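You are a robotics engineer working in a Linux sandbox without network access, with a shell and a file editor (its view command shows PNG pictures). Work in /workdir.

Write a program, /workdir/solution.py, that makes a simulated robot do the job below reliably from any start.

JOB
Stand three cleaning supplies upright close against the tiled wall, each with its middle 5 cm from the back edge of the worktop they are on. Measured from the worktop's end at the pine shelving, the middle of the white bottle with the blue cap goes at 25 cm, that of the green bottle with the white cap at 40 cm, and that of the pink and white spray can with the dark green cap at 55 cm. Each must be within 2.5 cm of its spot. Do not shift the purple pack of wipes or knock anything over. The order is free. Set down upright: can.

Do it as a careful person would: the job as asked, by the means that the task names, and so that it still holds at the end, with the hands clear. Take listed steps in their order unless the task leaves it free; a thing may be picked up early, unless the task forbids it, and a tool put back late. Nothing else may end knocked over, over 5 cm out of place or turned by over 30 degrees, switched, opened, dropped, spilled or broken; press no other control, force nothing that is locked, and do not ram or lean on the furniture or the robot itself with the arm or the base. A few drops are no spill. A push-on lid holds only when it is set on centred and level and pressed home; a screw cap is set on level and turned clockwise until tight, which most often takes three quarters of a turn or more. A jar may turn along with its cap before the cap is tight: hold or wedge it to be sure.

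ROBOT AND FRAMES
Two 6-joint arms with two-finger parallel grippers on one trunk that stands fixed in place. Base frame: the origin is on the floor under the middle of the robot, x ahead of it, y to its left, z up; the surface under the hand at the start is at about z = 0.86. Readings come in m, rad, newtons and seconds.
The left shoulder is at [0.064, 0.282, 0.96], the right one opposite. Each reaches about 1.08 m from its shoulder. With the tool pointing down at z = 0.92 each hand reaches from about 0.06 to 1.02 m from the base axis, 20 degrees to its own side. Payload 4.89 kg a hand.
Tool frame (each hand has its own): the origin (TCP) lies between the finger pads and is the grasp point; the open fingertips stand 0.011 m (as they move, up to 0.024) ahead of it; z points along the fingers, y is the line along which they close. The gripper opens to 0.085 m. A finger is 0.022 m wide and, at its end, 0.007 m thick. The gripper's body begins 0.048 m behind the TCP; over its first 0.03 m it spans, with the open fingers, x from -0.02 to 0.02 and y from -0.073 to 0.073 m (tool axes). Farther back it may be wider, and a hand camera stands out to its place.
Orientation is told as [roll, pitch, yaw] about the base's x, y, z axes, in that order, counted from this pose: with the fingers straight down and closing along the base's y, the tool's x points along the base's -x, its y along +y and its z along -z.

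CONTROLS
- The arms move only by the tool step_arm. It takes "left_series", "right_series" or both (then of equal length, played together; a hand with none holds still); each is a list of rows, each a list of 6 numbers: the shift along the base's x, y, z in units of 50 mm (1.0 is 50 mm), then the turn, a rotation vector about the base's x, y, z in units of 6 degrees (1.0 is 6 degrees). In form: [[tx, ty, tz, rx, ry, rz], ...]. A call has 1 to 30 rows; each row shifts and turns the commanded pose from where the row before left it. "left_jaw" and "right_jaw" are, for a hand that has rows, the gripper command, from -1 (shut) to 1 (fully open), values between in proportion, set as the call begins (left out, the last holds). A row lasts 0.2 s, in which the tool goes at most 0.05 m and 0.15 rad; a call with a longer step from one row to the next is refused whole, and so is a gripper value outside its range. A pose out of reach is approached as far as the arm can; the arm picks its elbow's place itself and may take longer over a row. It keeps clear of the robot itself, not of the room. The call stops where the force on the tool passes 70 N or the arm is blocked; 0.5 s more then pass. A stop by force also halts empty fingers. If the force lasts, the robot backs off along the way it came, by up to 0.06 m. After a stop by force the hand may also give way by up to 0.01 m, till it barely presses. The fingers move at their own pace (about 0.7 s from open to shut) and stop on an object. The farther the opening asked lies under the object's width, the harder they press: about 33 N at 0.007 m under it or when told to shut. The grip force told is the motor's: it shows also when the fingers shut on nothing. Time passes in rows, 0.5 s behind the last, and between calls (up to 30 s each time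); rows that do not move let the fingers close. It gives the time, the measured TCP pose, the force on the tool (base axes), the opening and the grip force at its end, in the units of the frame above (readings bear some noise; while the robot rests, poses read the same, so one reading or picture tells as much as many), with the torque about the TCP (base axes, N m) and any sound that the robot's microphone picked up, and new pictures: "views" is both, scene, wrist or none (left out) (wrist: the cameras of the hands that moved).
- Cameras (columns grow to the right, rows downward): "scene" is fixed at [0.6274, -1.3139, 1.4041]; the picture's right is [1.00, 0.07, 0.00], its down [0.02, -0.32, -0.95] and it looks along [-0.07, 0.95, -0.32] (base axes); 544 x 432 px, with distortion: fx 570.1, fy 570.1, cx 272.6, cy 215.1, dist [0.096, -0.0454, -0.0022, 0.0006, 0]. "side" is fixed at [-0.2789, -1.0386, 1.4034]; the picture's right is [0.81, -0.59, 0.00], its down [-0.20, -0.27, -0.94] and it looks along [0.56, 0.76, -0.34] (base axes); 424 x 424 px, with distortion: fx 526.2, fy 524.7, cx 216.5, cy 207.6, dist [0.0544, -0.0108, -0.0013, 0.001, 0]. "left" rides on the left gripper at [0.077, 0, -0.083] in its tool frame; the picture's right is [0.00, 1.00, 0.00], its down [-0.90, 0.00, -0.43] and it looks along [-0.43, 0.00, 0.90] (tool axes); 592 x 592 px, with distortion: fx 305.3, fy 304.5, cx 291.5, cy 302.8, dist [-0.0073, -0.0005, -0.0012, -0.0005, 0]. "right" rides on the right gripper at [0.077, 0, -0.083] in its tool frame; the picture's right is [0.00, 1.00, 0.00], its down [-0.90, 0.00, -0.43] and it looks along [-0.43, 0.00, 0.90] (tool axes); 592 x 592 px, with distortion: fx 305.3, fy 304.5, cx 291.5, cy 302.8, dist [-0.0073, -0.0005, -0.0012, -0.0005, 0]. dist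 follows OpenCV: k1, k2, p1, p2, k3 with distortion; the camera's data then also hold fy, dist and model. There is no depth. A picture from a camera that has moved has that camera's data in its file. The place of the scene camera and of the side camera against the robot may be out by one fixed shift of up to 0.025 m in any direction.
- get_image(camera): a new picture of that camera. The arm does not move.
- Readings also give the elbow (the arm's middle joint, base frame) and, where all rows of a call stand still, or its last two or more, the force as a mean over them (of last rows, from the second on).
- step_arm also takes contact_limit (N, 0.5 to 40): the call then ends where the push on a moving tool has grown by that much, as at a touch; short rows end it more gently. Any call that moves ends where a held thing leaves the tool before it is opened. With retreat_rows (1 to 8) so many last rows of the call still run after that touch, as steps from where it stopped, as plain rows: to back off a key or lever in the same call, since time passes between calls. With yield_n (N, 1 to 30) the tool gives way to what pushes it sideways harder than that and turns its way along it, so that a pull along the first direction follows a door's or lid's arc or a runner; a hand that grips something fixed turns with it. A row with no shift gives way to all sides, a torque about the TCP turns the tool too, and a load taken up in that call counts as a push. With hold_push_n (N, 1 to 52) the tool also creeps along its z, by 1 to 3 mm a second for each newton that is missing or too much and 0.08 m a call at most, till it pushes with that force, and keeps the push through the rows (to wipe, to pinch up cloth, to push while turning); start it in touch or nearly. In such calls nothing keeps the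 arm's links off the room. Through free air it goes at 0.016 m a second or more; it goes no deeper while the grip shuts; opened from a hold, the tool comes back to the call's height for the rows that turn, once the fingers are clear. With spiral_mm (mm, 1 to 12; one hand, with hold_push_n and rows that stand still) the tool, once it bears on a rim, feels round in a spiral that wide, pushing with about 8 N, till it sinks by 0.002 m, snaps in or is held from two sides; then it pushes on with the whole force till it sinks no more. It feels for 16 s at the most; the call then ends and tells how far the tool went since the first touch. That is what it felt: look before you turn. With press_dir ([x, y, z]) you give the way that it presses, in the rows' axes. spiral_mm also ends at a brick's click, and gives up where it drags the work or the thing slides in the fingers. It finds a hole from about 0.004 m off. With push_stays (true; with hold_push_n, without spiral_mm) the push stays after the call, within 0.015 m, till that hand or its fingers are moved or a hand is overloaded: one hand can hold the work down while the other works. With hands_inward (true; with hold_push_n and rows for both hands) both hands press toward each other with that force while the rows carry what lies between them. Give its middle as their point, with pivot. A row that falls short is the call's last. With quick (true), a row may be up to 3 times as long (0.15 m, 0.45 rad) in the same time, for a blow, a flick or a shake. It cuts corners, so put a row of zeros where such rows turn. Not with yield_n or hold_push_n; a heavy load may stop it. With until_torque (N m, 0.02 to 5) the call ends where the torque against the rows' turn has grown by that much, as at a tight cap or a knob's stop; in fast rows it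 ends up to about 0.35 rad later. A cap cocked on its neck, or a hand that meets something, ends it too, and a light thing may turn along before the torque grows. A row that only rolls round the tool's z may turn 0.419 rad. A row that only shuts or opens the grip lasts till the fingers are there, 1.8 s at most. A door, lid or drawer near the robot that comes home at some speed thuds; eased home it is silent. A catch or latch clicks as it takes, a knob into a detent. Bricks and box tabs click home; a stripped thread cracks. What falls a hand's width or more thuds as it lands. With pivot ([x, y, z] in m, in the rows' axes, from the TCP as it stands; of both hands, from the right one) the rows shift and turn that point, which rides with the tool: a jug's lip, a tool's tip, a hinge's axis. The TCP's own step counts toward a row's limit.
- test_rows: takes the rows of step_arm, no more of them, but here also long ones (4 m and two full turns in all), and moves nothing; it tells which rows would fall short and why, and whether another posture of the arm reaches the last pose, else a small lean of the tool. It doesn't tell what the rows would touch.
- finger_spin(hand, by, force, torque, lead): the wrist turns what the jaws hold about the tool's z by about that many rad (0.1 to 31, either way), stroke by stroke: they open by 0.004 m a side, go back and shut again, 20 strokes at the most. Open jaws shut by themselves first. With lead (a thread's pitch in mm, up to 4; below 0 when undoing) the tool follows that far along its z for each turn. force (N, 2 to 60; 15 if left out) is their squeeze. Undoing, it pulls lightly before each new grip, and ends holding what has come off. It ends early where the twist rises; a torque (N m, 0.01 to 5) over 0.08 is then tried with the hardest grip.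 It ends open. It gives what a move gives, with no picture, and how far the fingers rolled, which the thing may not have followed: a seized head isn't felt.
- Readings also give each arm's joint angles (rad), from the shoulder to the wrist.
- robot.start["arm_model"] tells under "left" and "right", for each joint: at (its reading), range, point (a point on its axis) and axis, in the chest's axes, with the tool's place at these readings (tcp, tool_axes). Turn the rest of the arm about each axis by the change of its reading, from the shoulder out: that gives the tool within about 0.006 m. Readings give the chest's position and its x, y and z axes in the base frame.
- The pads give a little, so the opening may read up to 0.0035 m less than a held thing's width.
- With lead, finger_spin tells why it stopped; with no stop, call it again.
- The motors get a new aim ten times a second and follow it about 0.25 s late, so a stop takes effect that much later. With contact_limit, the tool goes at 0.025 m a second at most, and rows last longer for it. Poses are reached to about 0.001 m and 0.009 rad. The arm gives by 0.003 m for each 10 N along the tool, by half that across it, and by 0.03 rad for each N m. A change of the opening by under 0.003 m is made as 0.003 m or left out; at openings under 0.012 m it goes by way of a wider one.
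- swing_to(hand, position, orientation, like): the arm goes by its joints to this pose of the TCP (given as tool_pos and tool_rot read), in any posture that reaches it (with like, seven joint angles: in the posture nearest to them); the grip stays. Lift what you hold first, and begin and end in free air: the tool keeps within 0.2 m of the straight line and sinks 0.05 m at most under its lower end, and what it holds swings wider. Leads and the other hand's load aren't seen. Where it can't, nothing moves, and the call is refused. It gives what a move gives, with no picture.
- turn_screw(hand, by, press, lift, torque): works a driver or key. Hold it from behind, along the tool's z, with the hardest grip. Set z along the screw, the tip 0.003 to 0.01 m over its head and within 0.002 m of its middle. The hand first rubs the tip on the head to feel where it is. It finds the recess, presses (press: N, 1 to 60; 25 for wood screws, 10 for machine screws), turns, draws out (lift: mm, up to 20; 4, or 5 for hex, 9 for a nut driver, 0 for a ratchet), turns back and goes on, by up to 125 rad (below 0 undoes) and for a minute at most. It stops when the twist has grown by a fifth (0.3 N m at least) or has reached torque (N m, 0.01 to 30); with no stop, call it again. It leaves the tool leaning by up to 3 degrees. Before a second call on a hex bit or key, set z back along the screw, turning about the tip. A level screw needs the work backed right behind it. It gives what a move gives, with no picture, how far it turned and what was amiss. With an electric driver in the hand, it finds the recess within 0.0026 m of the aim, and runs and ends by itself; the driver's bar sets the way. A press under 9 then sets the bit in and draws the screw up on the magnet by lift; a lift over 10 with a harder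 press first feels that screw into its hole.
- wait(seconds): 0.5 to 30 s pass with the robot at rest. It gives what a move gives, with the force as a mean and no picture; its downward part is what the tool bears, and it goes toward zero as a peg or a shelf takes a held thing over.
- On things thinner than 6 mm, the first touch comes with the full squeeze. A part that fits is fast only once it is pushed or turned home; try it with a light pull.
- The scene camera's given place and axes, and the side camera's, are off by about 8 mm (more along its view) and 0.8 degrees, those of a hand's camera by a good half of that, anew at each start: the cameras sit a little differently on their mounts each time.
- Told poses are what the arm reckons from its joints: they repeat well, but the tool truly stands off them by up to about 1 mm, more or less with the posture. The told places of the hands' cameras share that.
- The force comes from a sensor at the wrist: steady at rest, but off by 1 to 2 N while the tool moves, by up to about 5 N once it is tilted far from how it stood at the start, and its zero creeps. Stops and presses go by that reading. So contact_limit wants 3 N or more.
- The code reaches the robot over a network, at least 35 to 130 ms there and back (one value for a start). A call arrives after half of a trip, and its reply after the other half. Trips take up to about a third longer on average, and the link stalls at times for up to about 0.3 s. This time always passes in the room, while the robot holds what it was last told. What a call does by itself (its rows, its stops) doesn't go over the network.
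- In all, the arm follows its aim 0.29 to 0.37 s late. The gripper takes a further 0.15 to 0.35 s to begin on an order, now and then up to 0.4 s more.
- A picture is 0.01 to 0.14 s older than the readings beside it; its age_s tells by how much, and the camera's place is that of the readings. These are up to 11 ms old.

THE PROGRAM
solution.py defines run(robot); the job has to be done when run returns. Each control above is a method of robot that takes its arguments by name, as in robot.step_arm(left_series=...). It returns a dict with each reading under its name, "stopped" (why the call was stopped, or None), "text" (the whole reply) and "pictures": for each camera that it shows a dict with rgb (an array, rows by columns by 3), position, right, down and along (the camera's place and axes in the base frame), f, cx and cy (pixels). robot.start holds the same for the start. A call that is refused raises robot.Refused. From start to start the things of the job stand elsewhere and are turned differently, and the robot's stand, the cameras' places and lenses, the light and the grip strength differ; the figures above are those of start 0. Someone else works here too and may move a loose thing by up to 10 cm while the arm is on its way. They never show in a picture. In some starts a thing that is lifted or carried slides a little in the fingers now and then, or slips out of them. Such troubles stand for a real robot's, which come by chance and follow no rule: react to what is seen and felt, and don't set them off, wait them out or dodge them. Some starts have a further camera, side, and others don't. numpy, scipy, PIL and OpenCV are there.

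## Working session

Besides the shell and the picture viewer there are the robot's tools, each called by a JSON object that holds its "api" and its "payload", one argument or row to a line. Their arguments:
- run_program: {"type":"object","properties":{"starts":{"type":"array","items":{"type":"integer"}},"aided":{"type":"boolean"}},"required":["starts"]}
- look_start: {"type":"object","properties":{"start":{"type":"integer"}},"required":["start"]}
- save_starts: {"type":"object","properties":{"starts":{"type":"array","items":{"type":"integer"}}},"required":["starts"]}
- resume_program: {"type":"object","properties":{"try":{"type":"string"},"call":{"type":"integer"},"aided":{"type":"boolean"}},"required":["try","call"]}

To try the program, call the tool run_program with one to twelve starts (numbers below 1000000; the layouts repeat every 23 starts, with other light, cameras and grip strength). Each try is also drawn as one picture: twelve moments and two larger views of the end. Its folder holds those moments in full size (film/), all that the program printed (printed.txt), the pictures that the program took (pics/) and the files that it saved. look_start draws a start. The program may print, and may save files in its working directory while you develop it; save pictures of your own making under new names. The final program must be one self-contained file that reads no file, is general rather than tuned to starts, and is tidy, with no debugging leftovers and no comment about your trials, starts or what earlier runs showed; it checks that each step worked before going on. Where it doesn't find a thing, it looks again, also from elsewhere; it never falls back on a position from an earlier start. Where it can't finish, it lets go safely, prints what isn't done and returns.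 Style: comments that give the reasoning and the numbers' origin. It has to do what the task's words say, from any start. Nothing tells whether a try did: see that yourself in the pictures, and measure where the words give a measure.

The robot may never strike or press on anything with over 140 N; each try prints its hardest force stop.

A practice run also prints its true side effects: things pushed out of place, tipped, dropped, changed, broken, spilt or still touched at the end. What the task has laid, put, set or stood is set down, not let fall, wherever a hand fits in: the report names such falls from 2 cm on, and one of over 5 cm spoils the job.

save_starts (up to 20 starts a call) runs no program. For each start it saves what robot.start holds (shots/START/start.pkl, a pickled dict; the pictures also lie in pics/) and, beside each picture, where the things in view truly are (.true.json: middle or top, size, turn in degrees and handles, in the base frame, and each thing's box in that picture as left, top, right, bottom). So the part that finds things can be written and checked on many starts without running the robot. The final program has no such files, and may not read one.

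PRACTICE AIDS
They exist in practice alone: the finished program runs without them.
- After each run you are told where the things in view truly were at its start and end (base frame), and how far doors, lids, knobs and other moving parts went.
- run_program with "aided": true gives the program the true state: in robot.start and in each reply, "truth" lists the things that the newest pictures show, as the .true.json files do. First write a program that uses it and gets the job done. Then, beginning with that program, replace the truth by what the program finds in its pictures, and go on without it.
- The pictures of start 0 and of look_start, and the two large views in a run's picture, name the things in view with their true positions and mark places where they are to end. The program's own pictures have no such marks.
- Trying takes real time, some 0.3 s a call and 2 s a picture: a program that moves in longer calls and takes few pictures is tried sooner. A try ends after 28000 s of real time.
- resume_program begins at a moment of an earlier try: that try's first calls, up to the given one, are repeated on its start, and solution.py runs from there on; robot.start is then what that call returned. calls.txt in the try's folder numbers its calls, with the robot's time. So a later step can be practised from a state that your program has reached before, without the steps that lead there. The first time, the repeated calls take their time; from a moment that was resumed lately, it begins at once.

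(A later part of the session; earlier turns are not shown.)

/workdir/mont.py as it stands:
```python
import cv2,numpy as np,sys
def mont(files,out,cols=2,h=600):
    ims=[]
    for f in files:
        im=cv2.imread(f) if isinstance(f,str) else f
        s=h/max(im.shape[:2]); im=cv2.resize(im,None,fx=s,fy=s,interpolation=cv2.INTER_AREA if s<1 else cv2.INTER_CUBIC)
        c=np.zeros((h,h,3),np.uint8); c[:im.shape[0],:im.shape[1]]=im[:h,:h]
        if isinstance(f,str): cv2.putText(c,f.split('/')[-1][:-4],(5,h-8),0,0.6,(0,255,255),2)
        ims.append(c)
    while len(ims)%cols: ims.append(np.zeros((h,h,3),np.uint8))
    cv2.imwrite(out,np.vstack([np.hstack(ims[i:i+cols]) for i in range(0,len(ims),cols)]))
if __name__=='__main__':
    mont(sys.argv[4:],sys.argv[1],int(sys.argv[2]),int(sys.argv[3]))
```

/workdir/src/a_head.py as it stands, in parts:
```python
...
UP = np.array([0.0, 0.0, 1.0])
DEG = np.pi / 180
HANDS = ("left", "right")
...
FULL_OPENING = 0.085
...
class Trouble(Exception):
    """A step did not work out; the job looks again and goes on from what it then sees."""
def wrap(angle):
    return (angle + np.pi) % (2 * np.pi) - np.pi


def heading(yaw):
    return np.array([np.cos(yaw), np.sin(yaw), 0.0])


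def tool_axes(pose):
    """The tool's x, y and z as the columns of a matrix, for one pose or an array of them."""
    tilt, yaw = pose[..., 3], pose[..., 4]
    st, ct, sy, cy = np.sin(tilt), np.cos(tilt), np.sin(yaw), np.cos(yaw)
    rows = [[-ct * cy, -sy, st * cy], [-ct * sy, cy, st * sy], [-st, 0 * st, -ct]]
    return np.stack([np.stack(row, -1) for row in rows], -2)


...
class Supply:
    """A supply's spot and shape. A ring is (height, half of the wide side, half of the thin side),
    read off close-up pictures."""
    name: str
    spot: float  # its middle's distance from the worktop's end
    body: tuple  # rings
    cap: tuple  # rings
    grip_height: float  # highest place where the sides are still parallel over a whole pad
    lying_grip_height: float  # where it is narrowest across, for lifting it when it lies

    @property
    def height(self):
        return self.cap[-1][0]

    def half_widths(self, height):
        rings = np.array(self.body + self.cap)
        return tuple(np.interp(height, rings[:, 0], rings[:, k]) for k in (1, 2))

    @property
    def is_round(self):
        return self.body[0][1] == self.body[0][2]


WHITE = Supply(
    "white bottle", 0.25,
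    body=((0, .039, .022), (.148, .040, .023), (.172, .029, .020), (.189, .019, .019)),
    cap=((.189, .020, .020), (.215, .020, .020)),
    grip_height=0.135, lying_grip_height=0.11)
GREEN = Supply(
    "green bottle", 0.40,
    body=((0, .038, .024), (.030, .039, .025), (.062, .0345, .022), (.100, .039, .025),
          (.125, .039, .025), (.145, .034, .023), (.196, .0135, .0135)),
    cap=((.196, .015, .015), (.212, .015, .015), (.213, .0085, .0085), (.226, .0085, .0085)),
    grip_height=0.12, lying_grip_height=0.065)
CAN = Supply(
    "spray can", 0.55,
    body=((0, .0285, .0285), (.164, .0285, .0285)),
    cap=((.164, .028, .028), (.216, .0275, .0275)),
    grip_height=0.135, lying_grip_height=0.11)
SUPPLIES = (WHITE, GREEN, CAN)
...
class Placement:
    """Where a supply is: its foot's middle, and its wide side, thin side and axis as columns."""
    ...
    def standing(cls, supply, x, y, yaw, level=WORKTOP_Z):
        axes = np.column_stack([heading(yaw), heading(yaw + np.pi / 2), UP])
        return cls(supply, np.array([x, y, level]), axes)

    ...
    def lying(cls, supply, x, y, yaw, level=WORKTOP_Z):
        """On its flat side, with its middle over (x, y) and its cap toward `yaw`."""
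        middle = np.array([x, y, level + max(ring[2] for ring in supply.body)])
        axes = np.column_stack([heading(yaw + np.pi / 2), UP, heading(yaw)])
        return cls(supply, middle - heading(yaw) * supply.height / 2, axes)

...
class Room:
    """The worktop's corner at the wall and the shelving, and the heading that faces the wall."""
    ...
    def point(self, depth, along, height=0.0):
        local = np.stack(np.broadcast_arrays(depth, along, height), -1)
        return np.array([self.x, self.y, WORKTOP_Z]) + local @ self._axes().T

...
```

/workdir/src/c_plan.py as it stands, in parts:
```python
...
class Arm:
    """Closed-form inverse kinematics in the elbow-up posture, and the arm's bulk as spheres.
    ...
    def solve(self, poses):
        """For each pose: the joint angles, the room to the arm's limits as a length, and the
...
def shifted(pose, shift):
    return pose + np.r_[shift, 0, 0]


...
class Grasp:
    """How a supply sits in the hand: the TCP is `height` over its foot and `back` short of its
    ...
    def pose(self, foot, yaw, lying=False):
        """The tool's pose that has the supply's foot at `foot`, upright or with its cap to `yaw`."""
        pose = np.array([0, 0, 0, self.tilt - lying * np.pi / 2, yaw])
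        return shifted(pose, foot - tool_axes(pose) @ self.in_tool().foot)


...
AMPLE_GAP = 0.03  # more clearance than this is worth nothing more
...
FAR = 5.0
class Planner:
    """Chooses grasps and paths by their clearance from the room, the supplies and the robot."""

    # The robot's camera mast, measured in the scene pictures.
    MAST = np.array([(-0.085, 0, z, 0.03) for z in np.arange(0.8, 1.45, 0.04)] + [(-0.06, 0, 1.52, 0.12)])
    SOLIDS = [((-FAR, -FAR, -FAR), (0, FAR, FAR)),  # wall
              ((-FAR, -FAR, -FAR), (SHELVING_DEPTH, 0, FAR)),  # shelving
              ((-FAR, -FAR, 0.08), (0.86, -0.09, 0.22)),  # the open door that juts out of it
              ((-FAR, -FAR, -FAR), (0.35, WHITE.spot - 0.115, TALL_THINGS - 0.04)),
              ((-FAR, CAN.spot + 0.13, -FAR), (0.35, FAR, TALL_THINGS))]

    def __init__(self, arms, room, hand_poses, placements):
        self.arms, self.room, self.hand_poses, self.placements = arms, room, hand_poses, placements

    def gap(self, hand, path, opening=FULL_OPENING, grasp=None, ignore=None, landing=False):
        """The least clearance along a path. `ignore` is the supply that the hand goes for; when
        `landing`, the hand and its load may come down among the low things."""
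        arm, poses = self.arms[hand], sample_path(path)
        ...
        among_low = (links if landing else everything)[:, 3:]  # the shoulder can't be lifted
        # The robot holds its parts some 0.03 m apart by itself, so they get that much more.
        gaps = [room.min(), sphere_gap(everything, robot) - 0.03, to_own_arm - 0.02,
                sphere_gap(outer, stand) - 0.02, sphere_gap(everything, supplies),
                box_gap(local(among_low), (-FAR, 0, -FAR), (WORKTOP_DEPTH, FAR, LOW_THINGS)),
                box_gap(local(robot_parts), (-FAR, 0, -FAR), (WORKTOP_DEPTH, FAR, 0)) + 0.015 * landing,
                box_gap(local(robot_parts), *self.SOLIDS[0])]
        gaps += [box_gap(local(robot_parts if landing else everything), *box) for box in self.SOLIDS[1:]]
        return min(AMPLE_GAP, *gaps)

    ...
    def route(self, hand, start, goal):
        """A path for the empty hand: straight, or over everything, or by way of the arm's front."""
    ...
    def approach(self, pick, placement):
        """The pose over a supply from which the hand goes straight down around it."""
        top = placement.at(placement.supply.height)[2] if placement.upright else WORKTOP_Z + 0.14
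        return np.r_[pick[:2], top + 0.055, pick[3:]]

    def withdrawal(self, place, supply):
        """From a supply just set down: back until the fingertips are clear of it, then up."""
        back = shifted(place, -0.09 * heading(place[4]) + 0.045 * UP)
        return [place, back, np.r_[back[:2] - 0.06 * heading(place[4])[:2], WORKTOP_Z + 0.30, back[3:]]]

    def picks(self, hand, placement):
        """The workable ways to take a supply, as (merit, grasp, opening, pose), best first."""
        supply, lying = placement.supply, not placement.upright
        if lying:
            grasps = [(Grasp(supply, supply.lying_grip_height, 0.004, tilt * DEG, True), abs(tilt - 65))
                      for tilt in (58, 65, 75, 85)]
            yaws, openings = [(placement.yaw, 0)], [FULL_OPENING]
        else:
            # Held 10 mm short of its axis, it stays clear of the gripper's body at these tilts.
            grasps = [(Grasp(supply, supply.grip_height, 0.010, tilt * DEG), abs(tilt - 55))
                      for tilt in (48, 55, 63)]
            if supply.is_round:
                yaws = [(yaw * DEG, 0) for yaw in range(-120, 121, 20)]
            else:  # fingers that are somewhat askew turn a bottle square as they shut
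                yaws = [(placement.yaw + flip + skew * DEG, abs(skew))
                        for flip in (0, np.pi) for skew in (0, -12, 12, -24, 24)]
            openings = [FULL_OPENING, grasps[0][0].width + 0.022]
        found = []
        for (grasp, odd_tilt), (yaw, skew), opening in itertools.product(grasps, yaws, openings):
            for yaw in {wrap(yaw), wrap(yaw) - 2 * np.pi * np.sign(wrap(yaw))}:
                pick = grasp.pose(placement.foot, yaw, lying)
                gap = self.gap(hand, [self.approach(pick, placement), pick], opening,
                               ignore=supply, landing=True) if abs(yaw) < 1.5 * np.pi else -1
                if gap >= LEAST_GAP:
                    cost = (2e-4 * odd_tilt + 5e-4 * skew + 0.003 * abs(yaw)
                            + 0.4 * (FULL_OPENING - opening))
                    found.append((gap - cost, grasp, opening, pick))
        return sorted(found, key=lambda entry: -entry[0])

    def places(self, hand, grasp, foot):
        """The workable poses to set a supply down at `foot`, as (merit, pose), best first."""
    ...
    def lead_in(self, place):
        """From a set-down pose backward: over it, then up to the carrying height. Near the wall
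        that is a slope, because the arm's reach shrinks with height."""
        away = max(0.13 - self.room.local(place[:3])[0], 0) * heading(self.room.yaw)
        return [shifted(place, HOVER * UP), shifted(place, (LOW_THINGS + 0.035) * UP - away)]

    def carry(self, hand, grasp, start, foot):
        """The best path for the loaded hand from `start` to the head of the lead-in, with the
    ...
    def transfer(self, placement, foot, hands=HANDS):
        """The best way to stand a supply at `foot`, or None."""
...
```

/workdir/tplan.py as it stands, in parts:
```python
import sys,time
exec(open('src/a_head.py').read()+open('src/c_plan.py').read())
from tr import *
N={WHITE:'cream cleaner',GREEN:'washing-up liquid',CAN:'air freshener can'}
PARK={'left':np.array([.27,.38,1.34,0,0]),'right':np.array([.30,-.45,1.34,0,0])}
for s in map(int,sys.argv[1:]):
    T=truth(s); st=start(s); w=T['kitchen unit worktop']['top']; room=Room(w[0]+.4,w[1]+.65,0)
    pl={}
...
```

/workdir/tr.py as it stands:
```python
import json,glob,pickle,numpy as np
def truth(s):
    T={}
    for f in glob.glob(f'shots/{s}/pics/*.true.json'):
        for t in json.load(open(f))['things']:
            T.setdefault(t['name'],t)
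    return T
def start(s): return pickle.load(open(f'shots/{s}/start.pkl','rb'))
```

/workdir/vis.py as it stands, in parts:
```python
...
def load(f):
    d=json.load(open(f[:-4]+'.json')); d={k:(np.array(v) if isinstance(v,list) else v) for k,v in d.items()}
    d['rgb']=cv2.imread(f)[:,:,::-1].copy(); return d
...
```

```bash
cd /workdir; python3 - <<'E'
p='src/a_head.py'; s=open(p).read()
s=s.replace('''    grip_height: float  # highest place where the sides are still parallel over a whole pad
''','''    grips: tuple  # (height, tilt in degrees) that keep the gripper's body clear of it, best first
''')
s=s.replace("grip_height=0.135, lying_grip_height=0.11)\nGREEN","grips=((.14, 55), (.145, 47), (.135, 63), (.16, 38), (.172, 27)), lying_grip_height=0.11)\nGREEN")
s=s.replace("grip_height=0.12, lying","grips=((.12, 55), (.125, 47), (.12, 63), (.14, 37)), lying")
s=s.replace("grip_height=0.135, lying","grips=((.135, 56), (.135, 63), (.138, 49)), lying")
open(p,'w').write(s)
p='src/c_plan.py'; s=open(p).read()
s=s.replace('''            grasps = [(Grasp(supply, supply.grip_height, 0.010, tilt * DEG), abs(tilt - 55))
                      for tilt in (48, 55, 63)]
''','''            grasps = [(Grasp(supply, height, 0.010 * min(tilt / 37, 1), tilt * DEG), abs(tilt - 55))
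                      for height, tilt in supply.grips]
''')
open(p,'w').write(s)
E
cat > tdbg.py <<'E'
import sys,time
exec(open('src/a_head.py').read()+open('src/c_plan.py').read().replace("        return min(AMPLE_GAP, *gaps)","        self.g=np.round(np.array(gaps)*1e3).astype(int)\n        return min(AMPLE_GAP, *gaps)"))
from tr import *
N={WHITE:'cream cleaner',GREEN:'washing-up liquid',CAN:'air freshener can'}
PARK={'left':np.array([.27,.38,1.34,0,0]),'right':np.array([.30,-.45,1.34,0,0])}
print('room robot own stand supp low top wall shelf door tallL tallR')
for s,u in [(9,GREEN),(11,WHITE),(12,WHITE),(19,WHITE),(21,GREEN)]:
  T=truth(s); st=start(s); w=T['kitchen unit worktop']['top']; room=Room(w[0]+.4,w[1]+.65,0)
  t=T[N[u]]; c=t['centre']
  pl={u:Placement.standing(u,c[0],c[1],0) if t['tilt']<45 else Placement.lying(u,c[0],c[1],(t['yaw']-90)*DEG,.86 if c[2]>.86 else .797)}
  arms={h:Arm(st,h) for h in HANDS}
  P=Planner(arms,room,PARK,pl)
  for h in HANDS:
    pk=P.picks(h,pl[u]); print(s,u.name,h,len(pk))
    for m,g,o,pick in pk[:4]:
        P.gap(h,[P.approach(pick,pl[u]),pick],o,ignore=u,landing=True); gg=P.g
        print('   %.3f tilt %d yaw %d o %.3f'%(m,g.tilt/DEG,pick[4]/DEG,o),gg,'places',len(P.places(h,g,room.point(.054,u.spot))),'carry %.3f'%P.carry(h,g,pick,room.point(.054,u.spot))[2],'route',P.route(h,PARK[h],P.approach(pick,pl[u])) is not None)
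E
python3 tdbg.py
```

```text
room robot own stand supp low top wall shelf door tallL tallR
9 green bottle left 0
9 green bottle right 0
11 white bottle left 20
   0.022 tilt 27 yaw 0 o 0.085 [                  27                   85                  126
                  141 -9223372036854775808                  152
                   84                  541                   44
                   37                  191                  633] places 5 carry 0.049 route True
   0.016 tilt 27 yaw -11 o 0.085 [                  28                   65                  129
                  144 -9223372036854775808                  152
                   77                  531                   34
                   30                  181                  643] places 5 carry 0.050 route True
   0.016 tilt 27 yaw 11 o 0.085 [                  28                   98                  128
                  144 -9223372036854775808                  152
                   92                  531                   53
                   44                  181                  623] places 5 carry 0.048 route True
   0.015 tilt 27 yaw 0 o 0.068 [                  27                   85                  126
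                  141 -9223372036854775808                  152
                   84                  541                   44
                   41                  191                  638] places 5 carry 0.049 route True
11 white bottle right 0
12 white bottle left 5
   -0.013 tilt 38 yaw 24 o 0.085 [                  36                   96                  151
                  172 -9223372036854775808                  125
                  143                  463                    3
                   48                  113                  571] places 5 carry 0.050 route True
   -0.017 tilt 55 yaw 24 o 0.068 [                  18                  100                   99
                  107 -9223372036854775808                   51
                  114                  465                    3
                   29                  115                  573] places 2 carry 0.030 route False
   -0.018 tilt 47 yaw 24 o 0.068 [                  25                   98                  119
                  132 -9223372036854775808                   91
                  136                  466                    4
                   26                  116                  574] places 3 carry 0.040 route False
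   -0.019 tilt 38 yaw 24 o 0.068 [                  36                   96                  151
                  172 -9223372036854775808                  125
                  143                  467                    4
                   48                  117                  575] places 5 carry 0.050 route True
12 white bottle right 4
   -0.013 tilt 38 yaw 24 o 0.085 [                  11                   33                  265
                  624 -9223372036854775808                  125
                  155                  463                    3
                   83                  113                  389] places 0 carry -inf route True
   -0.017 tilt 55 yaw 24 o 0.068 [                  53                   10                  265
                  588 -9223372036854775808                   55
                  114                  465                    3
                   92                  115                  399] places 0 carry -inf route False
   -0.018 tilt 47 yaw 24 o 0.068 [                  36                   17                  265
                  600 -9223372036854775808                   95
                  136                  466                    4
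                   92                  116                  394] places 0 carry -inf route False
   -0.019 tilt 38 yaw 24 o 0.068 [                  11                   33                  265
                  624 -9223372036854775808                  125
                  155                  467                    4
                   90                  117                  389] places 0 carry -inf route True
19 white bottle left 22
   0.020 tilt 27 yaw 0 o 0.085 [                  30                   92                  136
                  153 -9223372036854775808                  152
                   93                  523                   26
                   57                  173                  607] places 5 carry 0.052 route True
   0.018 tilt 27 yaw 11 o 0.085 [                  32                  103                  140
                  158 -9223372036854775808                  152
                  102                  513                   35
                   65                  163                  597] places 5 carry 0.049 route True
   0.013 tilt 27 yaw 0 o 0.068 [                  30                   92                  136
                  153 -9223372036854775808                  152
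                   93                  523                   26
                   61                  173                  612] places 5 carry 0.052 route True
   0.011 tilt 27 yaw 24 o 0.085 [                  35                  111                  149
                  169 -9223372036854775808                  152
                  111                  504                   44
                   74                  154                  589] places 5 carry 0.047 route True
19 white bottle right 2
   -0.007 tilt 63 yaw 24 o 0.085 [                  52                    8                  265
                  506 -9223372036854775808                   14
                   93                  504                   44
                   80                  154                  425] places 4 carry 0.024 route True
   -0.013 tilt 63 yaw 24 o 0.068 [                  52                    8                  265
                  506 -9223372036854775808                   14
                   93                  507                   40
                   88                  157                  425] places 4 carry 0.024 route True
21 green bottle left 20
   -0.009 tilt 37 yaw -155 o 0.085 [                  41                   15                  265
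                  568 -9223372036854775808                  107
                  135                  469                  244
                  145                  340                  197] places 4 carry -inf route True
   -0.010 tilt 55 yaw -155 o 0.085 [                  32                   10                  265
                  562 -9223372036854775808                   55
                   94                  428                  222
                  143                  287                  139] places 4 carry -inf route True
   -0.011 tilt 47 yaw -155 o 0.085 [                  41                   11                  265
                  562 -9223372036854775808                   75
                  116                  446                  231
                  143                  307                  159] places 4 carry -inf route True
   -0.011 tilt 37 yaw 204 o 0.085 [                  41                   15                  265
                  568 -9223372036854775808                  107
                  135                  469                  244
                  145                  340                  197] places 4 carry -inf route False
21 green bottle right 4
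   -0.018 tilt 37 yaw -155 o 0.085 [                   6                  112                  117
                  134 -9223372036854775808                  107
                  125                  516                  570
                  663                  494                  195] places 10 carry 0.039 route True
   -0.020 tilt 37 yaw 204 o 0.085 [                   6                  112                  117
                  134 -9223372036854775808                  107
                  125                  516                  570
                  663                  494                  195] places 10 carry -inf route False
   -0.023 tilt 37 yaw -155 o 0.072 [                   6                  112                  120
                  133 -9223372036854775808                  107
                  125                  516                  570
                  663                  494                  195] places 10 carry 0.039 route True
   -0.025 tilt 37 yaw 204 o 0.072 [                   6                  112                  120
                  133 -9223372036854775808                  107
                  125                  516                  570
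                  663                  494                  195] places 10 carry -inf route False<string>:378: RuntimeWarning: invalid value encountered in cast
```

```bash
cd /workdir; cat > tdbg.py <<'E'
import sys,time
exec(open('src/a_head.py').read()+open('src/c_plan.py').read().replace("        return min(AMPLE_GAP, *gaps)","        self.g=' '.join('%4d'%min(999,g*1e3) for g in gaps)\n        return min(AMPLE_GAP, *gaps)"))
from tr import *
N={WHITE:'cream cleaner',GREEN:'washing-up liquid',CAN:'air freshener can'}
PARK={'left':np.array([.27,.38,1.34,0,0]),'right':np.array([.30,-.45,1.34,0,0])}
print('room robot own stand supp low top wall shelf door tallL tallR')
for s,u in [(9,GREEN)]:
  T=truth(s); st=start(s); w=T['kitchen unit worktop']['top']; room=Room(w[0]+.4,w[1]+.65,0)
  t=T[N[u]]; c=t['centre']
  pl={u:Placement.lying(u,c[0],c[1],(t['yaw']-90)*DEG,.86 if c[2]>.86 else .797)}
  arms={h:Arm(st,h) for h in HANDS}
  P=Planner(arms,room,PARK,pl)
  for h in HANDS:
    for hh in (.065,.11):
     for tilt in (58,65,75,85,95):
      g=Grasp(u,hh,.004,tilt*DEG,True); pick=g.pose(pl[u].foot,pl[u].yaw,True); P.g=None
      print(h,hh,tilt,'%.3f'%P.gap(h,[P.approach(pick,pl[u]),pick],ignore=u,landing=True),P.g,arms[h].solve(np.array([pick,P.approach(pick,pl[u])]))[1].round(3))
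E
python3 tdbg.py
```

```text
room robot own stand supp low top wall shelf door tallL tallR
left 0.065 58 -0.104 None [-0.062 -0.104]
left 0.065 65 -0.108 None [-0.065 -0.108]
left 0.065 75 -0.114 None [-0.069 -0.114]
left 0.065 85 -0.121 None [-0.074 -0.121]
left 0.065 95 -0.127 None [-0.081 -0.127]
left 0.11 58 -0.105 None [-0.063 -0.105]
left 0.11 65 -0.108 None [-0.064 -0.108]
left 0.11 75 -0.112 None [-0.067 -0.112]
left 0.11 85 -0.116 None [-0.07  -0.116]
left 0.11 95 -0.120 None [-0.074 -0.12 ]
right 0.065 58 -0.056 None [-0.018 -0.056]
right 0.065 65 -0.035 None [ 0.018 -0.035]
right 0.065 75 -0.017 None [ 0.05  -0.017]
right 0.065 85 -0.001   26  189  264  586  999   23   24  139  470  562  343   -1 [0.07  0.027]
right 0.065 95 -0.012   59  191  264  554  999   23   24  148  495  585  360  -11 [0.07  0.059]
right 0.11 58 -0.090 None [-0.041 -0.09 ]
right 0.11 65 -0.069 None [-0.018 -0.069]
right 0.11 75 -0.037 None [ 0.016 -0.037]
right 0.11 85 -0.011 None [ 0.05  -0.011]
right 0.11 95 -0.012   29  189  264  586  999   23   24  126  456  546  321  -12 [0.07  0.029]
```

```bash
cd /workdir; python3 - <<'E'
p='src/c_plan.py'; s=open(p).read()
s=s.replace("cost = (2e-4 * odd_tilt + 5e-4 * skew + 0.003 * abs(yaw)\n                            + 0.4 * (FULL_OPENING - opening))","cost = (2e-4 * odd_tilt + 8e-4 * skew + 0.005 * abs(yaw)\n                            + 0.4 * (FULL_OPENING - opening))")
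s=s.replace("openings = [FULL_OPENING, grasps[0][0].width + 0.022]","openings = [FULL_OPENING, grasps[0][0].width + 0.018]")
s=s.replace("((-FAR, CAN.spot + 0.13, -FAR)","((-FAR, CAN.spot + 0.15, -FAR)")
open(p,'w').write(s)
E
cat > src/d_body.py <<'E'


# ---------------------------------------------------------------------------------------------
# Moving the hands
# ---------------------------------------------------------------------------------------------

ROW_TIME = 0.2
ROW_UNITS = np.array([0.05] * 3 + [6 * DEG] * 3)
MOST_ROWS = 30
STILL = [[0.0] * 6]
TOOL_DOWN = np.diag([-1.0, 1.0, -1.0])  # the pose that the robot's angles are counted from


class Body:
    """The robot's controls in terms of tool poses, with the newest readings."""

    def __init__(self, robot):
        self.robot = robot
        self.reading = robot.start
        # The yaw is carried along because a reading can't tell +180 from -180 degrees.
        self.yaws = dict.fromkeys(HANDS, 0.0)

    def axes(self, hand):
        return Rotation.from_euler("xyz", self.reading[f"{hand}_tool_rot"]).as_matrix() @ TOOL_DOWN

    def pose(self, hand):
        axes = self.axes(hand)
        yaw = self.yaws[hand] + wrap(np.arctan2(-axes[0, 1], axes[1, 1]) - self.yaws[hand])
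        return np.r_[self.reading[f"{hand}_tool_pos"], np.arctan2(-axes[2, 0], -axes[2, 2]), yaw]

    def poses(self):
        return {hand: self.pose(hand) for hand in HANDS}

    def opening(self, hand):
        return self.reading[f"{hand}_gripper_width"]

    def force(self, hand):
        return np.array(self.reading[f"{hand}_ft_force"])

    def step(self, **arguments):
        self.reading = self.robot.step_arm(**arguments)
        return self.reading["stopped"]

    def rows(self, hand, poses):
        """Rows that lead from the hand's measured pose through the given ones."""
        points = np.vstack([self.pose(hand)[:3], poses[:, :3]])
        turns = Rotation.from_matrix(np.concatenate([self.axes(hand)[None], tool_axes(poses)]))
        steps = np.hstack([np.diff(points, axis=0), (turns[1:] * turns[:-1].inv()).as_rotvec()])
        return (steps / ROW_UNITS).tolist()

    def follow(self, paths, speed=0.2, **options):
        """Moves each hand along its waypoints; returns why a call was stopped, or None."""
        legs = {hand: timed([self.pose(hand), *path], speed) for hand, path in paths.items()}
        count = max(map(len, legs.values()))
        for poses in legs.values():
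            poses += poses[-1:] * (count - len(poses))
        for chunk in np.array_split(np.arange(count), -(-count // (MOST_ROWS - 1))):
            parts = {hand: np.array(poses)[chunk] for hand, poses in legs.items()}
            rows = {f"{hand}_series": self.rows(hand, part) + STILL for hand, part in parts.items()}
            stopped = self.step(**rows, **options)
            for hand, part in parts.items():
                nearest = np.linalg.norm(part[:, :3] - self.pose(hand)[:3], axis=1).argmin()
                self.yaws[hand] = part[nearest if stopped else -1, 4]
                if not stopped and np.linalg.norm(self.pose(hand)[:3] - part[-1, :3]) > 0.01:
                    stopped = f"the {hand} hand fell short"
            if stopped:
                return stopped
        return None

    def move(self, hand, path, speed=0.2, **options):
        stopped = self.follow({hand: path}, speed, **options)
        if stopped:
            raise Trouble(f"the {hand} arm was stopped: {stopped}")

    def set_jaws(self, hand, opening):
        """Opens or shuts the fingers; 1.2 s cover their delay and their travel."""
        command = float(np.clip(2 * opening / FULL_OPENING - 1, -1, 1))
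        self.step(**{f"{hand}_series": STILL * 6, f"{hand}_jaw": command})

    def picture(self, camera):
        return self.robot.get_image(camera=camera)["pictures"][camera]


def timed(path, speed):
    """One pose a row along the waypoints, each leg eased in and out so that a load isn't jerked."""
    poses = []
    for a, b in zip(path, path[1:]):
        length = max(np.linalg.norm(b[:3] - a[:3]), 0.36 * np.linalg.norm(b[3:] - a[3:]))
        if length > 5e-4 or (b is path[-1] and not poses):
            count = int(np.ceil(length / (speed * ROW_TIME))) + 2
            shares = np.minimum(1.0, np.minimum(np.arange(1, count + 1), np.arange(count, 0, -1)) / 3)
            shares = np.cumsum(shares) / shares.sum()
            poses += [a + share * (b - a) for share in shares]
    return poses
E
cat > src/x_aided.py <<'E'

import pickle
N={WHITE:'cream cleaner',GREEN:'washing-up liquid',CAN:'air freshener can'}
PARK={'left':np.array([.27,.38,1.34,0,0]),'right':np.array([.30,-.45,1.34,0,0])}
def run(robot):
    b=Body(robot); arms={h:Arm(robot.start,h) for h in HANDS}; T={}; log=[]
    def upd(r):
        for t in r.get('truth') or []: T[t['name']]=t
    upd(robot.start)
    w=T['kitchen unit worktop']['top']; room=Room(w[0]+.4,w[1]+.65,0)
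    def pls():
        pl={}
        for u,n in N.items():
            if n not in T: continue
            t=T[n]; c=t['centre']
            pl[u]=Placement.standing(u,c[0],c[1],t['yaw']*DEG) if t['tilt']<45 else Placement.lying(u,c[0],c[1],(t['yaw']-90)*DEG,.86 if c[2]>.86 else .797)
        return pl
    def shot(h,tag,u=None):
        r=robot.get_image(camera=h); upd(r)
        log.append(dict(tag=tag,hand=h,pic=r['pictures'][h],truth=dict(T),seen=[t['name'] for t in r.get('truth') or []],pose=b.pose(h),opening=b.opening(h),supply=u and u.name))
        if u:
            t=T[N[u]]; print('  %-8s t=%.1f'%(tag,b.reading['clock']),b.pose(h)[:3].round(4),'w %.4f f %.0f'%(b.opening(h),b.reading[h+'_gripper_force']),b.force(h),b.reading[h+'_wrist_torque'],'|',t['centre'],t['yaw'],t['tilt'],'' if N[u] in log[-1]['seen'] else 'UNSEEN',b.reading['stopped'] or '', [l for l in b.reading['text'].split('\n') if 'sound' in l or 'hear' in l] or '')
    try:
        b.follow({h:[shifted(b.pose(h),.09*UP),np.array([.36,y,1.37,0,0])] for h,y in (('left',.2),('right',-.25))})
        for h in HANDS: shot(h,'survey')
        b.follow({h:[np.r_[room.point(.42,v,.40)[:3],15*DEG,0]] for h,v in (('left',.22),('right',.62))})
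        for h in HANDS: shot(h,'near')
        b.follow({h:[np.array([.36,y,1.37,0,0]),PARK[h]] for h,y in (('left',.2),('right',-.25))})
        for h in HANDS: shot(h,'park')
        todo=list(SUPPLIES)
        while todo:
            pl=pls(); P=Planner(arms,room,b.poses(),pl)
            r=[(P.transfer(pl[u],room.point(.055,u.spot)),u) for u in todo if u in pl and pl[u].upright]; ok=[x for x in r if x[0]]
            if not ok: print('no plan',todo); break
            t,u=max(ok,key=lambda x:x[0].merit); h=t.hand; g=t.grasp
            print(u.name,h,'h %.3f tilt %d yaw %d'%(g.height,g.tilt/DEG,t.pick[4]/DEG),T[N[u]]['centre'])
            try:
                app=P.approach(t.pick,pl[u])
                b.move(h,P.route(h,b.pose(h),app)[1:]); shot(h,'over',u)
                if np.linalg.norm(pls()[u].foot-pl[u].foot)>.005: print('MOVED'); continue
                if t.opening<.085: b.set_jaws(h,t.opening)
                b.move(h,[t.pick],.12); shot(h,'around',u)
                if np.linalg.norm(pls()[u].foot-pl[u].foot)>.005: print('MOVED late'); b.move(h,[app],.12); continue
                b.set_jaws(h,0); shot(h,'shut',u)
                path,place,_=P.carry(h,g,t.pick,t.foot)
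                b.move(h,path[1:2],.12); shot(h,'lifted',u)
                b.move(h,path[2:],.18); shot(h,'carried',u)
                b.move(h,P.lead_in(place)[:1],.12); shot(h,'hover',u)
                st=b.step(**{h+'_series':[[0,0,-.0015/.05,0,0,0]]*24,'contact_limit':4}); shot(h,'touch',u)
                b.set_jaws(h,.085); shot(h,'open',u)
                wd=P.withdrawal(b.pose(h),u)
                b.move(h,wd[1:2],.12); shot(h,'back',u)
                b.move(h,wd[2:],.2); shot(h,'up',u)
                todo.remove(u)
            except Trouble as e:
                print('TROUBLE',e); print(b.reading['text']); shot(h,'trouble',u); b.set_jaws(h,.085); b.move(h,[np.r_[b.pose(h)[:2],max(1.2,b.pose(h)[2]),b.pose(h)[3:]]]); shot(h,'trouble2',u); todo.remove(u)
            P=Planner(arms,room,b.poses(),pls()); b.move(h,P.route(h,b.pose(h),PARK[h])[1:]); shot(h,'park')
        b.follow({h:[np.array([.36,y,1.37,0,0]),np.r_[room.point(.42,v,.40)[:3],15*DEG,0]] for h,v,y in (('left',.22,.2),('right',.62,-.25))})
        for h in HANDS: shot(h,'final')
    finally:
        pickle.dump(dict(log=log,room=(room.x,room.y)),open('log.pkl','wb'))
E
cat src/a_head.py src/c_plan.py src/d_body.py src/x_aided.py > solution.py
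```

```text
(no output)
```

{"api": "run_program", "payload": {
  "starts": [0],
  "aided": true
}}

```text
start 0: the program crashed; ended at 122 s after 67 calls; force stops 0; side effects: none; picture: runs/006_start0/film.png
truly, at the start (base frame, m): cream cleaner middle [0.537, 0.163, 0.963], turned 0.0 degrees; kitchen unit worktop top [0.591, -0.253, 0.86], turned -90.0 degrees; washing-up liquid middle [0.321, 0.037, 0.972], turned 0.0 degrees; air freshener can middle [0.447, -0.073, 0.957], turned 23.0 degrees; pack of floor wipes middle [0.311, -0.351, 0.886], turned 109.0 degrees; cream cleaner flip lid middle [0.537, 0.163, 1.07], turned to -0.0 degrees (shut 0.0, open 150.0); towel roll middle [0.616, 0.48, 1.051]; steel scourer middle [0.64, -0.28, 0.877]; vinegar bowl middle [0.55, -0.39, 0.894], turned 0.0 degrees; vinegar mister button middle [0.703, 0.37, 0.981], slid to -0.0 (shut 0.0, open 0.004); vinegar mister cap middle [0.703, 0.37, 0.978], turned -70.0 degrees; sponge middle [0.53, -0.22, 0.876]; wooden scrubbing brush middle [0.54, 0.23, 0.907], turned 0.0 degrees; water mister button middle [0.734, 0.321, 0.981], slid to -0.0 (shut 0.0, open 0.004); water mister cap middle [0.734, 0.321, 0.978], turned -70.0 degrees; lid middle [0.447, -0.073, 1.05], turned 23.0 degrees
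truly, at the end (base frame, m): cream cleaner middle [0.936, 0.147, 0.963], turned 10.0 degrees; washing-up liquid middle [0.937, -0.003, 0.972], turned 1.0 degrees; air freshener can middle [0.918, -0.147, 0.957], turned 2.0 degrees; pack of floor wipes middle [0.311, -0.351, 0.886], turned 109.0 degrees; lid middle [0.918, -0.147, 1.05], turned 2.0 degrees; cream cleaner flip lid middle [0.936, 0.146, 1.07], turned to -0.0 degrees (shut 0.0, open 150.0); sign slider middle [0.592, 0.523, 1.278], slid to 0.0 (shut 0.0, open 0.058); water jug middle [0.78, -0.39, 0.965], turned -160.0 degrees; sesame jar middle [0.582, 0.518, 1.544], turned -90.0 degrees; dishwasher sign middle [0.621, 0.528, 1.278], turned 0.0 degrees; steel scourer middle [0.64, -0.28, 0.877]
truly, parts that move: cream cleaner flip lid turns from 0 (shut) to 150 (open) degrees: -0 at the start, -0 to -0 on the way, -0 at the end; vinegar mister button slides from 0 (shut) to 4 (open) mm: -0 at the start, -0 to -0 on the way, -0 at the end; water mister button slides from 0 (shut) to 4 (open) mm: -0 at the start, -0 to -0 on the way, -0 at the end; soap mister button slides from 0 (shut) to 4 (open) mm: -0 at the start, -0 to -0 on the way, -0 at the end; sign slider slides from 0 (shut) to 58 (open) mm: 0 at the start, 0 to 0 on the way, 0 at the end; top kitchen unit drawer slides from 0 (shut) to 655 (open) mm: 0 at the start, 0 to 0 on the way, 0 at the end
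ed   t=109.2 [ 0.4373 -0.073   1.1417] w 0.0569 f 32 [ 0.8 -1.9 -4.2] [0.12, -0.02, 0.18] | [0.447, -0.073, 1.101] 23.0 0   
  carried  t=113.3 [ 0.8605 -0.1483  1.1327] w 0.0569 f 32 [-1.  -3.1 -3.9] [0.19, -0.16, 0.38] | [0.869, -0.154, 1.092] -7.0 0   
TROUBLE the right arm was stopped: the right hand fell short
clock: 116.6
left_tool_pos: [0.2688, 0.3804, 1.3405]
left_tool_rot: [0.005, -0.002, 0.004]
left_ft_force: [-0.1, -0.8, 0.0]
left_wrist_torque: [0.09, -0.01, -0.02]
left_gripper_width: 0.0847
left_gripper_force: 0.1
left_joint angles: [-0.483, -0.559, 0.0, 1.4, 0.843, 1.576, -0.482]
left_elbow: [-0.1361, 0.3088, 1.32]
right_tool_pos: [0.925, -0.1485, 1.0401]
right_tool_rot: [-0.005, -0.871, -0.525]
right_ft_force: [-4.7, -4.8, 25.4]
right_wrist_torque: [-0.32, 0.11, 0.14]
right_gripper_width: 0.0557
right_gripper_force: 32.0
right_joint angles: [0.307, 0.874, 0.0, 0.951, 2.494, 2.176, 0.62]
right_elbow: [0.3688, -0.315, 1.232]
right joints allow a turn about the tool's z of: [2.443, -3.665]
chest position: [-0.0007, 0.0003, 0.9599]
chest axes: [[1.0, 0.0, 0.001], [0.0, 1.0, -0.0001], [-0.001, 0.0001, 1.0]]
  trouble  t=116.6 [ 0.925  -0.1485  1.0401] w 0.0557 f 32 [-4.7 -4.8 25.4] [-0.32, 0.11, 0.14] | [0.921, -0.148, 0.958] 3.0 2   
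Traceback (most recent call last):
  File "solution.py", line 645, in run
    b.move(h,P.lead_in(place)[:1],.12); shot(h,'hover',u)
    ~~~~~~^^^^^^^^^^^^^^^^^^^^^^^^^^^^
  File "solution.py", line 576, in move
    raise Trouble(f"the {hand} arm was stopped: {stopped}")
<run_path>.Trouble: the right arm was stopped: the right hand fell short

During handling of the above exception, another exception occurred:

Traceback (most recent call last):
  File "solution.py", line 653, in run
    print('TROUBLE',e); print(b.reading['text']); shot(h,'trouble',u); b.set_jaws(h,.085); b.move(h,[np.r_[b.pose(h)[:2],max(1.2,b.pose(h)[2]),b.pose(h)[3:]]]); shot(h,'trouble2',u); todo.remove(u)
                                                                                           ~~~~~~^^^^^^^^^^^^^^^^^^^^^^^^^^^^^^^^^^^^^^^^^^^^^^^^^^^^^^^^^^^^^^
  File "solution.py", line 576, in move
    raise Trouble(f"the {hand} arm was stopped: {stopped}")
<run_path>.Trouble: the right arm was stopped: the right hand fell short
```

```bash
cd /workdir; head -36 runs/006_start0/printed.txt; cat > showlog.py <<'E'
import pickle,sys,cv2,numpy as np
from mont import mont
L=pickle.load(open(sys.argv[1]+'/log.pkl','rb'))['log']; ims=[]
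for i in map(int,sys.argv[4:]):
    im=L[i]['pic']['rgb'][:,:,::-1].copy(); cv2.putText(im,'%d %s'%(i,L[i]['tag']),(5,580),0,.8,(0,255,255),2); ims.append(im)
mont(ims,'pics/a.png',int(sys.argv[2]),int(sys.argv[3]))
E
python3 showlog.py runs/006_start0 4 400 2 3 6 7 9 11 14 15 17 20 31 33
```

```text
green bottle right h 0.120 tilt 55 yaw 0 [0.321, 0.037, 0.972]
  over     t=20.6 [0.3108 0.0371 1.1419] w 0.0852 f 0 [ 0.2 -3.2 -1.1] [0.24, -0.15, 0.37] | [0.321, 0.037, 0.972] 0.0 0   
  around   t=23.5 [0.3106 0.037  0.9796] w 0.0852 f 0 [-0.2 -2.2 -1.3] [0.13, -0.2, 0.25] | [0.321, 0.037, 0.972] 0.0 0   
  shut     t=26.2 [0.3106 0.0371 0.9797] w 0.0497 f 33 [ 0.  -2.1 -1.3] [0.17, -0.29, 0.28] | [0.321, 0.037, 0.972] 0.0 0   
  lifted   t=29.1 [0.3116 0.037  1.1195] w 0.0497 f 32 [ 0.  -2.4 -4.1] [0.17, -0.13, 0.27] | [0.322, 0.037, 1.112] 0.0 0   
  carried  t=34.0 [ 0.8602 -0.0033  1.1142] w 0.0497 f 33 [ 0.3 -2.9 -4.6] [0.2, -0.16, 0.35] | [0.871, -0.004, 1.107] 0.0 0   
  hover    t=36.7 [ 0.9264 -0.0024  1.0052] w 0.0497 f 33 [ 0.  -1.7 -5. ] [0.1, -0.23, 0.21] | [0.937, -0.003, 0.998] 1.0 0   
  touch    t=41.6 [ 0.9263 -0.0027  0.9796] w 0.0497 f 32 [ 1.3 -2.6 -2.6] [0.17, -0.01, 0.29] | [0.937, -0.003, 0.973] 1.0 0  stopped in row 20 (right hand): the force on the tool changed by as much as was asked; the commanded pose now lies on the row's line, as far along as the tool got 
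  open     t=44.3 [ 0.9263 -0.0027  0.9796] w 0.0852 f 0 [ 0.2 -2.6 -1.1] [0.18, -0.16, 0.29] | [0.937, -0.003, 0.972] 1.0 0   
  back     t=46.8 [ 0.8362 -0.0037  1.0242] w 0.0852 f 0 [ 0.3 -2.3 -1.1] [0.16, -0.14, 0.25] | [0.937, -0.003, 0.972] 1.0 0   
  up       t=49.1 [ 0.7762 -0.0035  1.1607] w 0.0852 f 0 [ 0.8 -2.7 -1.3] [0.18, -0.11, 0.29] | [0.937, -0.003, 0.972] 1.0 0   
white bottle left h 0.160 tilt 38 yaw 0 [0.537, 0.163, 0.963]
  over     t=61.1 [0.527  0.1633 1.1296] w 0.0852 f 0 [-0.6 -0.5  0.1] [0.04, -0.02, 0.01] | [0.537, 0.163, 0.963] 0.0 0   
  around   t=63.6 [0.5269 0.1629 1.0201] w 0.0852 f 0 [-0.4 -0.4  0.7] [0.05, 0.03, 0.03] | [0.537, 0.163, 0.963] 0.0 0   
  shut     t=66.6 [0.5269 0.163  1.0201] w 0.0451 f 32 [-1.6 -0.4  0.6] [0.04, -0.03, 0.01] | [0.537, 0.163, 0.963] 0.0 0   
  lifted   t=69.5 [0.5269 0.1633 1.1566] w 0.0451 f 32 [-0.3 -0.4 -7.3] [0.04, -0.01, -0.02] | [0.537, 0.163, 1.099] 0.0 0   
  carried  t=73.0 [0.8613 0.1449 1.1546] w 0.0451 f 32 [-0.9 -0.1 -6.9] [-0.01, -0.02, -0.02] | [0.871, 0.147, 1.097] 10.0 0   
  hover    t=75.7 [0.9257 0.1459 1.0451] w 0.0451 f 32 [-1.  -0.5 -6.6] [0.04, -0.01, 0.0] | [0.936, 0.147, 0.988] 10.0 0   
  touch    t=80.5 [0.9259 0.1452 1.02  ] w 0.0451 f 32 [-0.3 -0.7 -4.5] [0.03, -0.01, 0.01] | [0.936, 0.147, 0.963] 10.0 0  stopped in row 20 (left hand): the force on the tool changed by as much as was asked; the commanded pose now lies on the row's line, as far along as the tool got 
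  open     t=83.2 [0.926  0.1453 1.02  ] w 0.0847 f 0 [-1.1 -0.4  0.1] [0.03, -0.09, 0.0] | [0.936, 0.147, 0.963] 10.0 0   
  back     t=85.7 [0.8375 0.1302 1.0649] w 0.0847 f 0 [-0.4 -0.1  0.1] [0.01, -0.01, -0.02] | [0.936, 0.147, 0.963] 10.0 0   
  up       t=87.8 [0.7781 0.1187 1.1606] w 0.0847 f 0 [-0.6 -0.3  0. ] [0.01, -0.07, -0.04] | [0.936, 0.147, 0.963] 10.0 0   
spray can right h 0.138 tilt 49 yaw 0 [0.447, -0.073, 0.957]
  over     t=100.5 [ 0.4372 -0.0734  1.1309] w 0.0852 f 0 [ 0.7 -2.1 -1. ] [0.15, -0.06, 0.23] | [0.447, -0.073, 0.957] 23.0 0   
  around   t=103.3 [ 0.4368 -0.0731  0.9981] w 0.0852 f 0 [-0.2 -2.5 -0.4] [0.19, -0.09, 0.27] | [0.447, -0.073, 0.957] 23.0 0   
  shut     t=106.0 [ 0.4368 -0.0732  0.9983] w 0.0569 f 32 [-0.4 -2.5 -0.6] [0.23, -0.1, 0.26] | [0.447, -0.073, 0.958] 23.0 0   
  lifted   t=109.2 [ 0.4373 -0.073   1.1417] w 0.0569 f 32 [ 0.8 -1.9 -4.2] [0.12, -0.02, 0.18] | [0.447, -0.073, 1.101] 23.0 0   
  carried  t=113.3 [ 0.8605 -0.1483  1.1327] w 0.0569 f 32 [-1.  -3.1 -3.9] [0.19, -0.16, 0.38] | [0.869, -0.154, 1.092] -7.0 0   
TROUBLE the right arm was stopped: the right hand fell short
clock: 116.6
left_tool_pos: [0.2688, 0.3804, 1.3405]
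left_tool_rot: [0.005, -0.002, 0.004]
left_ft_force: [-0.1, -0.8, 0.0]
left_wrist_torque: [0.09, -0.01, -0.02]
left_gripper_width: 0.0847
left_gripper_force: 0.1
```

View /workdir/pics/a.png

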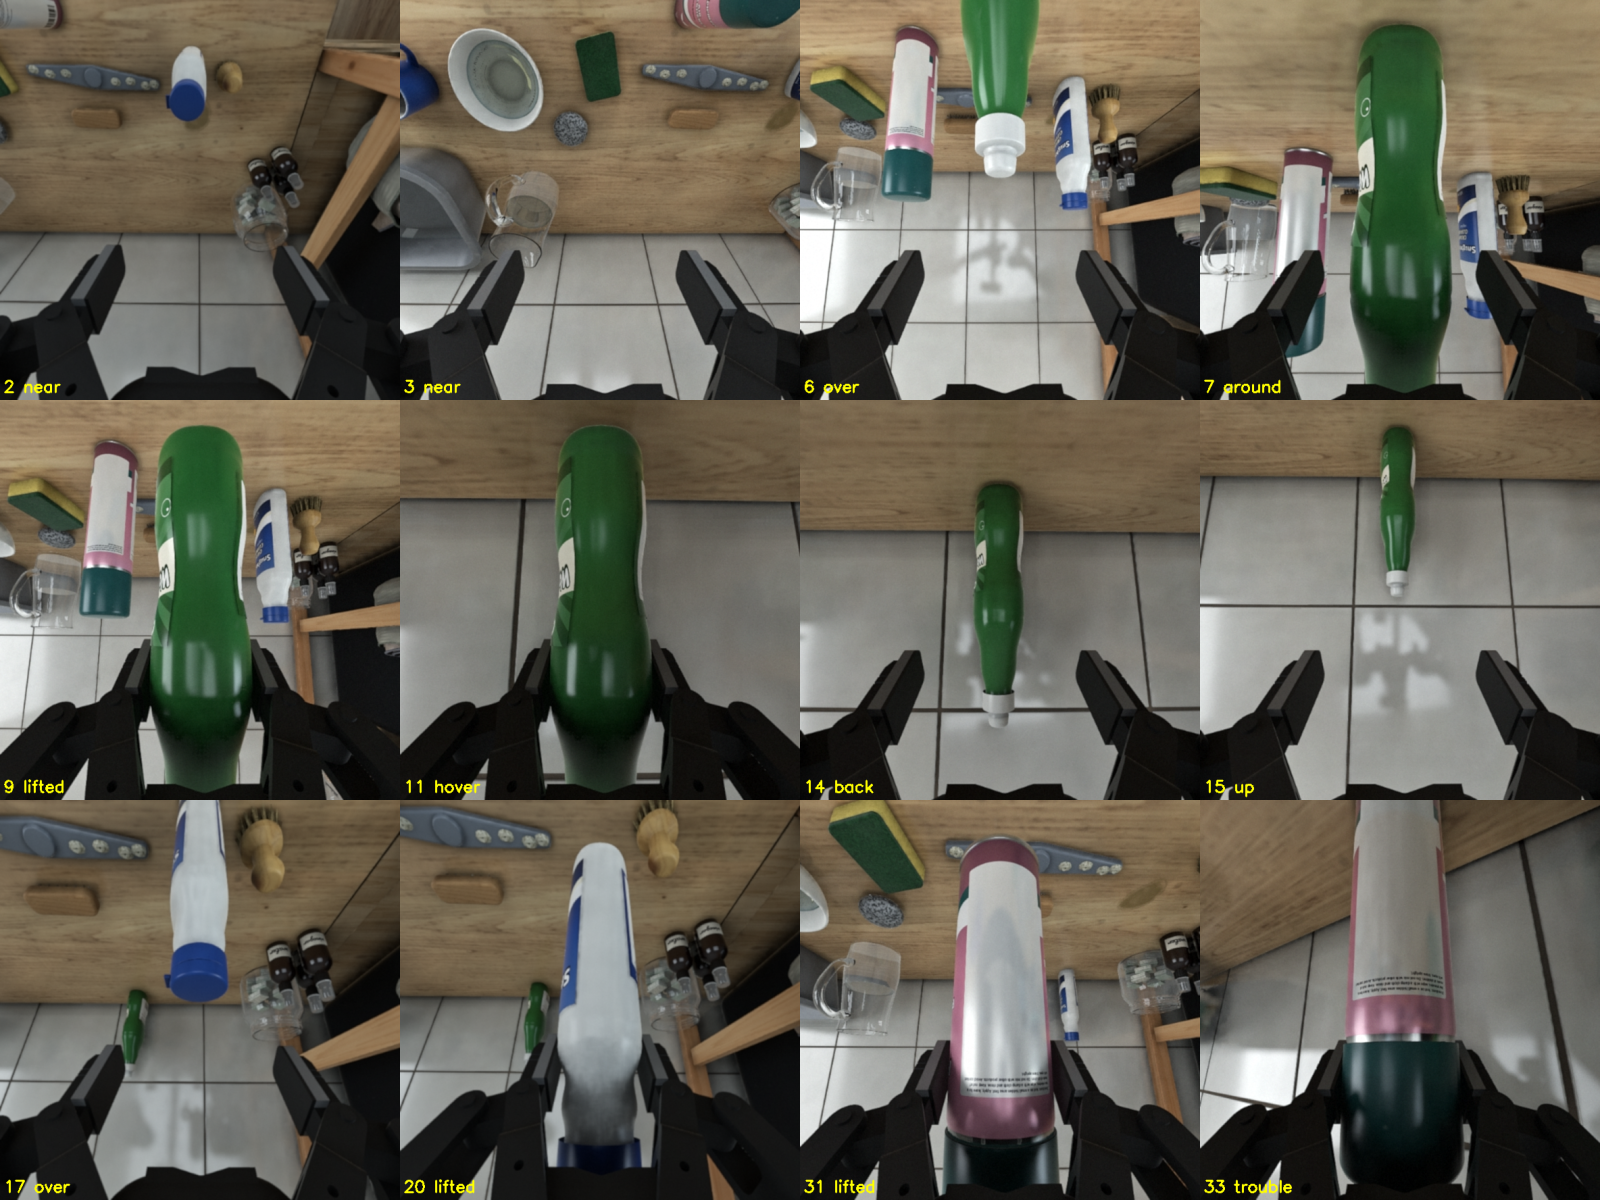

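```bash
cd /workdir; python3 - <<'E'
p='src/x_aided.py'; s=open(p).read()
a=s.index("            t=T[N[u]]; print("); e=s.index("\n",a)
s=s[:a]+'''            t=T[N[u]]; ps=b.pose(h); d=np.array(t['centre'])-ps[:3]
            print('  %-8s t=%.1f'%(tag,b.reading['clock']),ps[:3].round(3),'w %.4f'%b.opening(h),'fz',b.force(h)[2],'| rel %3d %3d %3d'%(d@heading(ps[4])*1e3,d@heading(ps[4]+np.pi/2)*1e3,d[2]*1e3),t['centre'],t['yaw'],t['tilt'],'' if N[u] in log[-1]['seen'] else 'UNSEEN',(b.reading['stopped'] or '')[:20], {k:v for k,v in b.reading.items() if 'sound' in k or 'hear' in k} or '')'''+s[e:]
s=s.replace("b.move(h,P.lead_in(place)[:1],.12); shot(h,'hover',u)","b.move(h,P.lead_in(place)[:1],.04,contact_limit=5); shot(h,'hover',u)")
s=s.replace("print(b.reading['text']); ","").replace("b.move(h,[np.r_[b.pose(h)[:2],max(1.2,b.pose(h)[2]),b.pose(h)[3:]]])","b.follow({h:P.withdrawal(b.pose(h),u)[1:]})")
s=s.replace("b.set_jaws(h,0); shot(h,'shut',u)","b.set_jaws(h,0)").replace("b.set_jaws(h,.085); shot(h,'open',u)","b.set_jaws(h,.085)")
open(p,'w').write(s)
E
cat src/a_head.py src/c_plan.py src/d_body.py src/x_aided.py > solution.py
```

```text
(no output)
```

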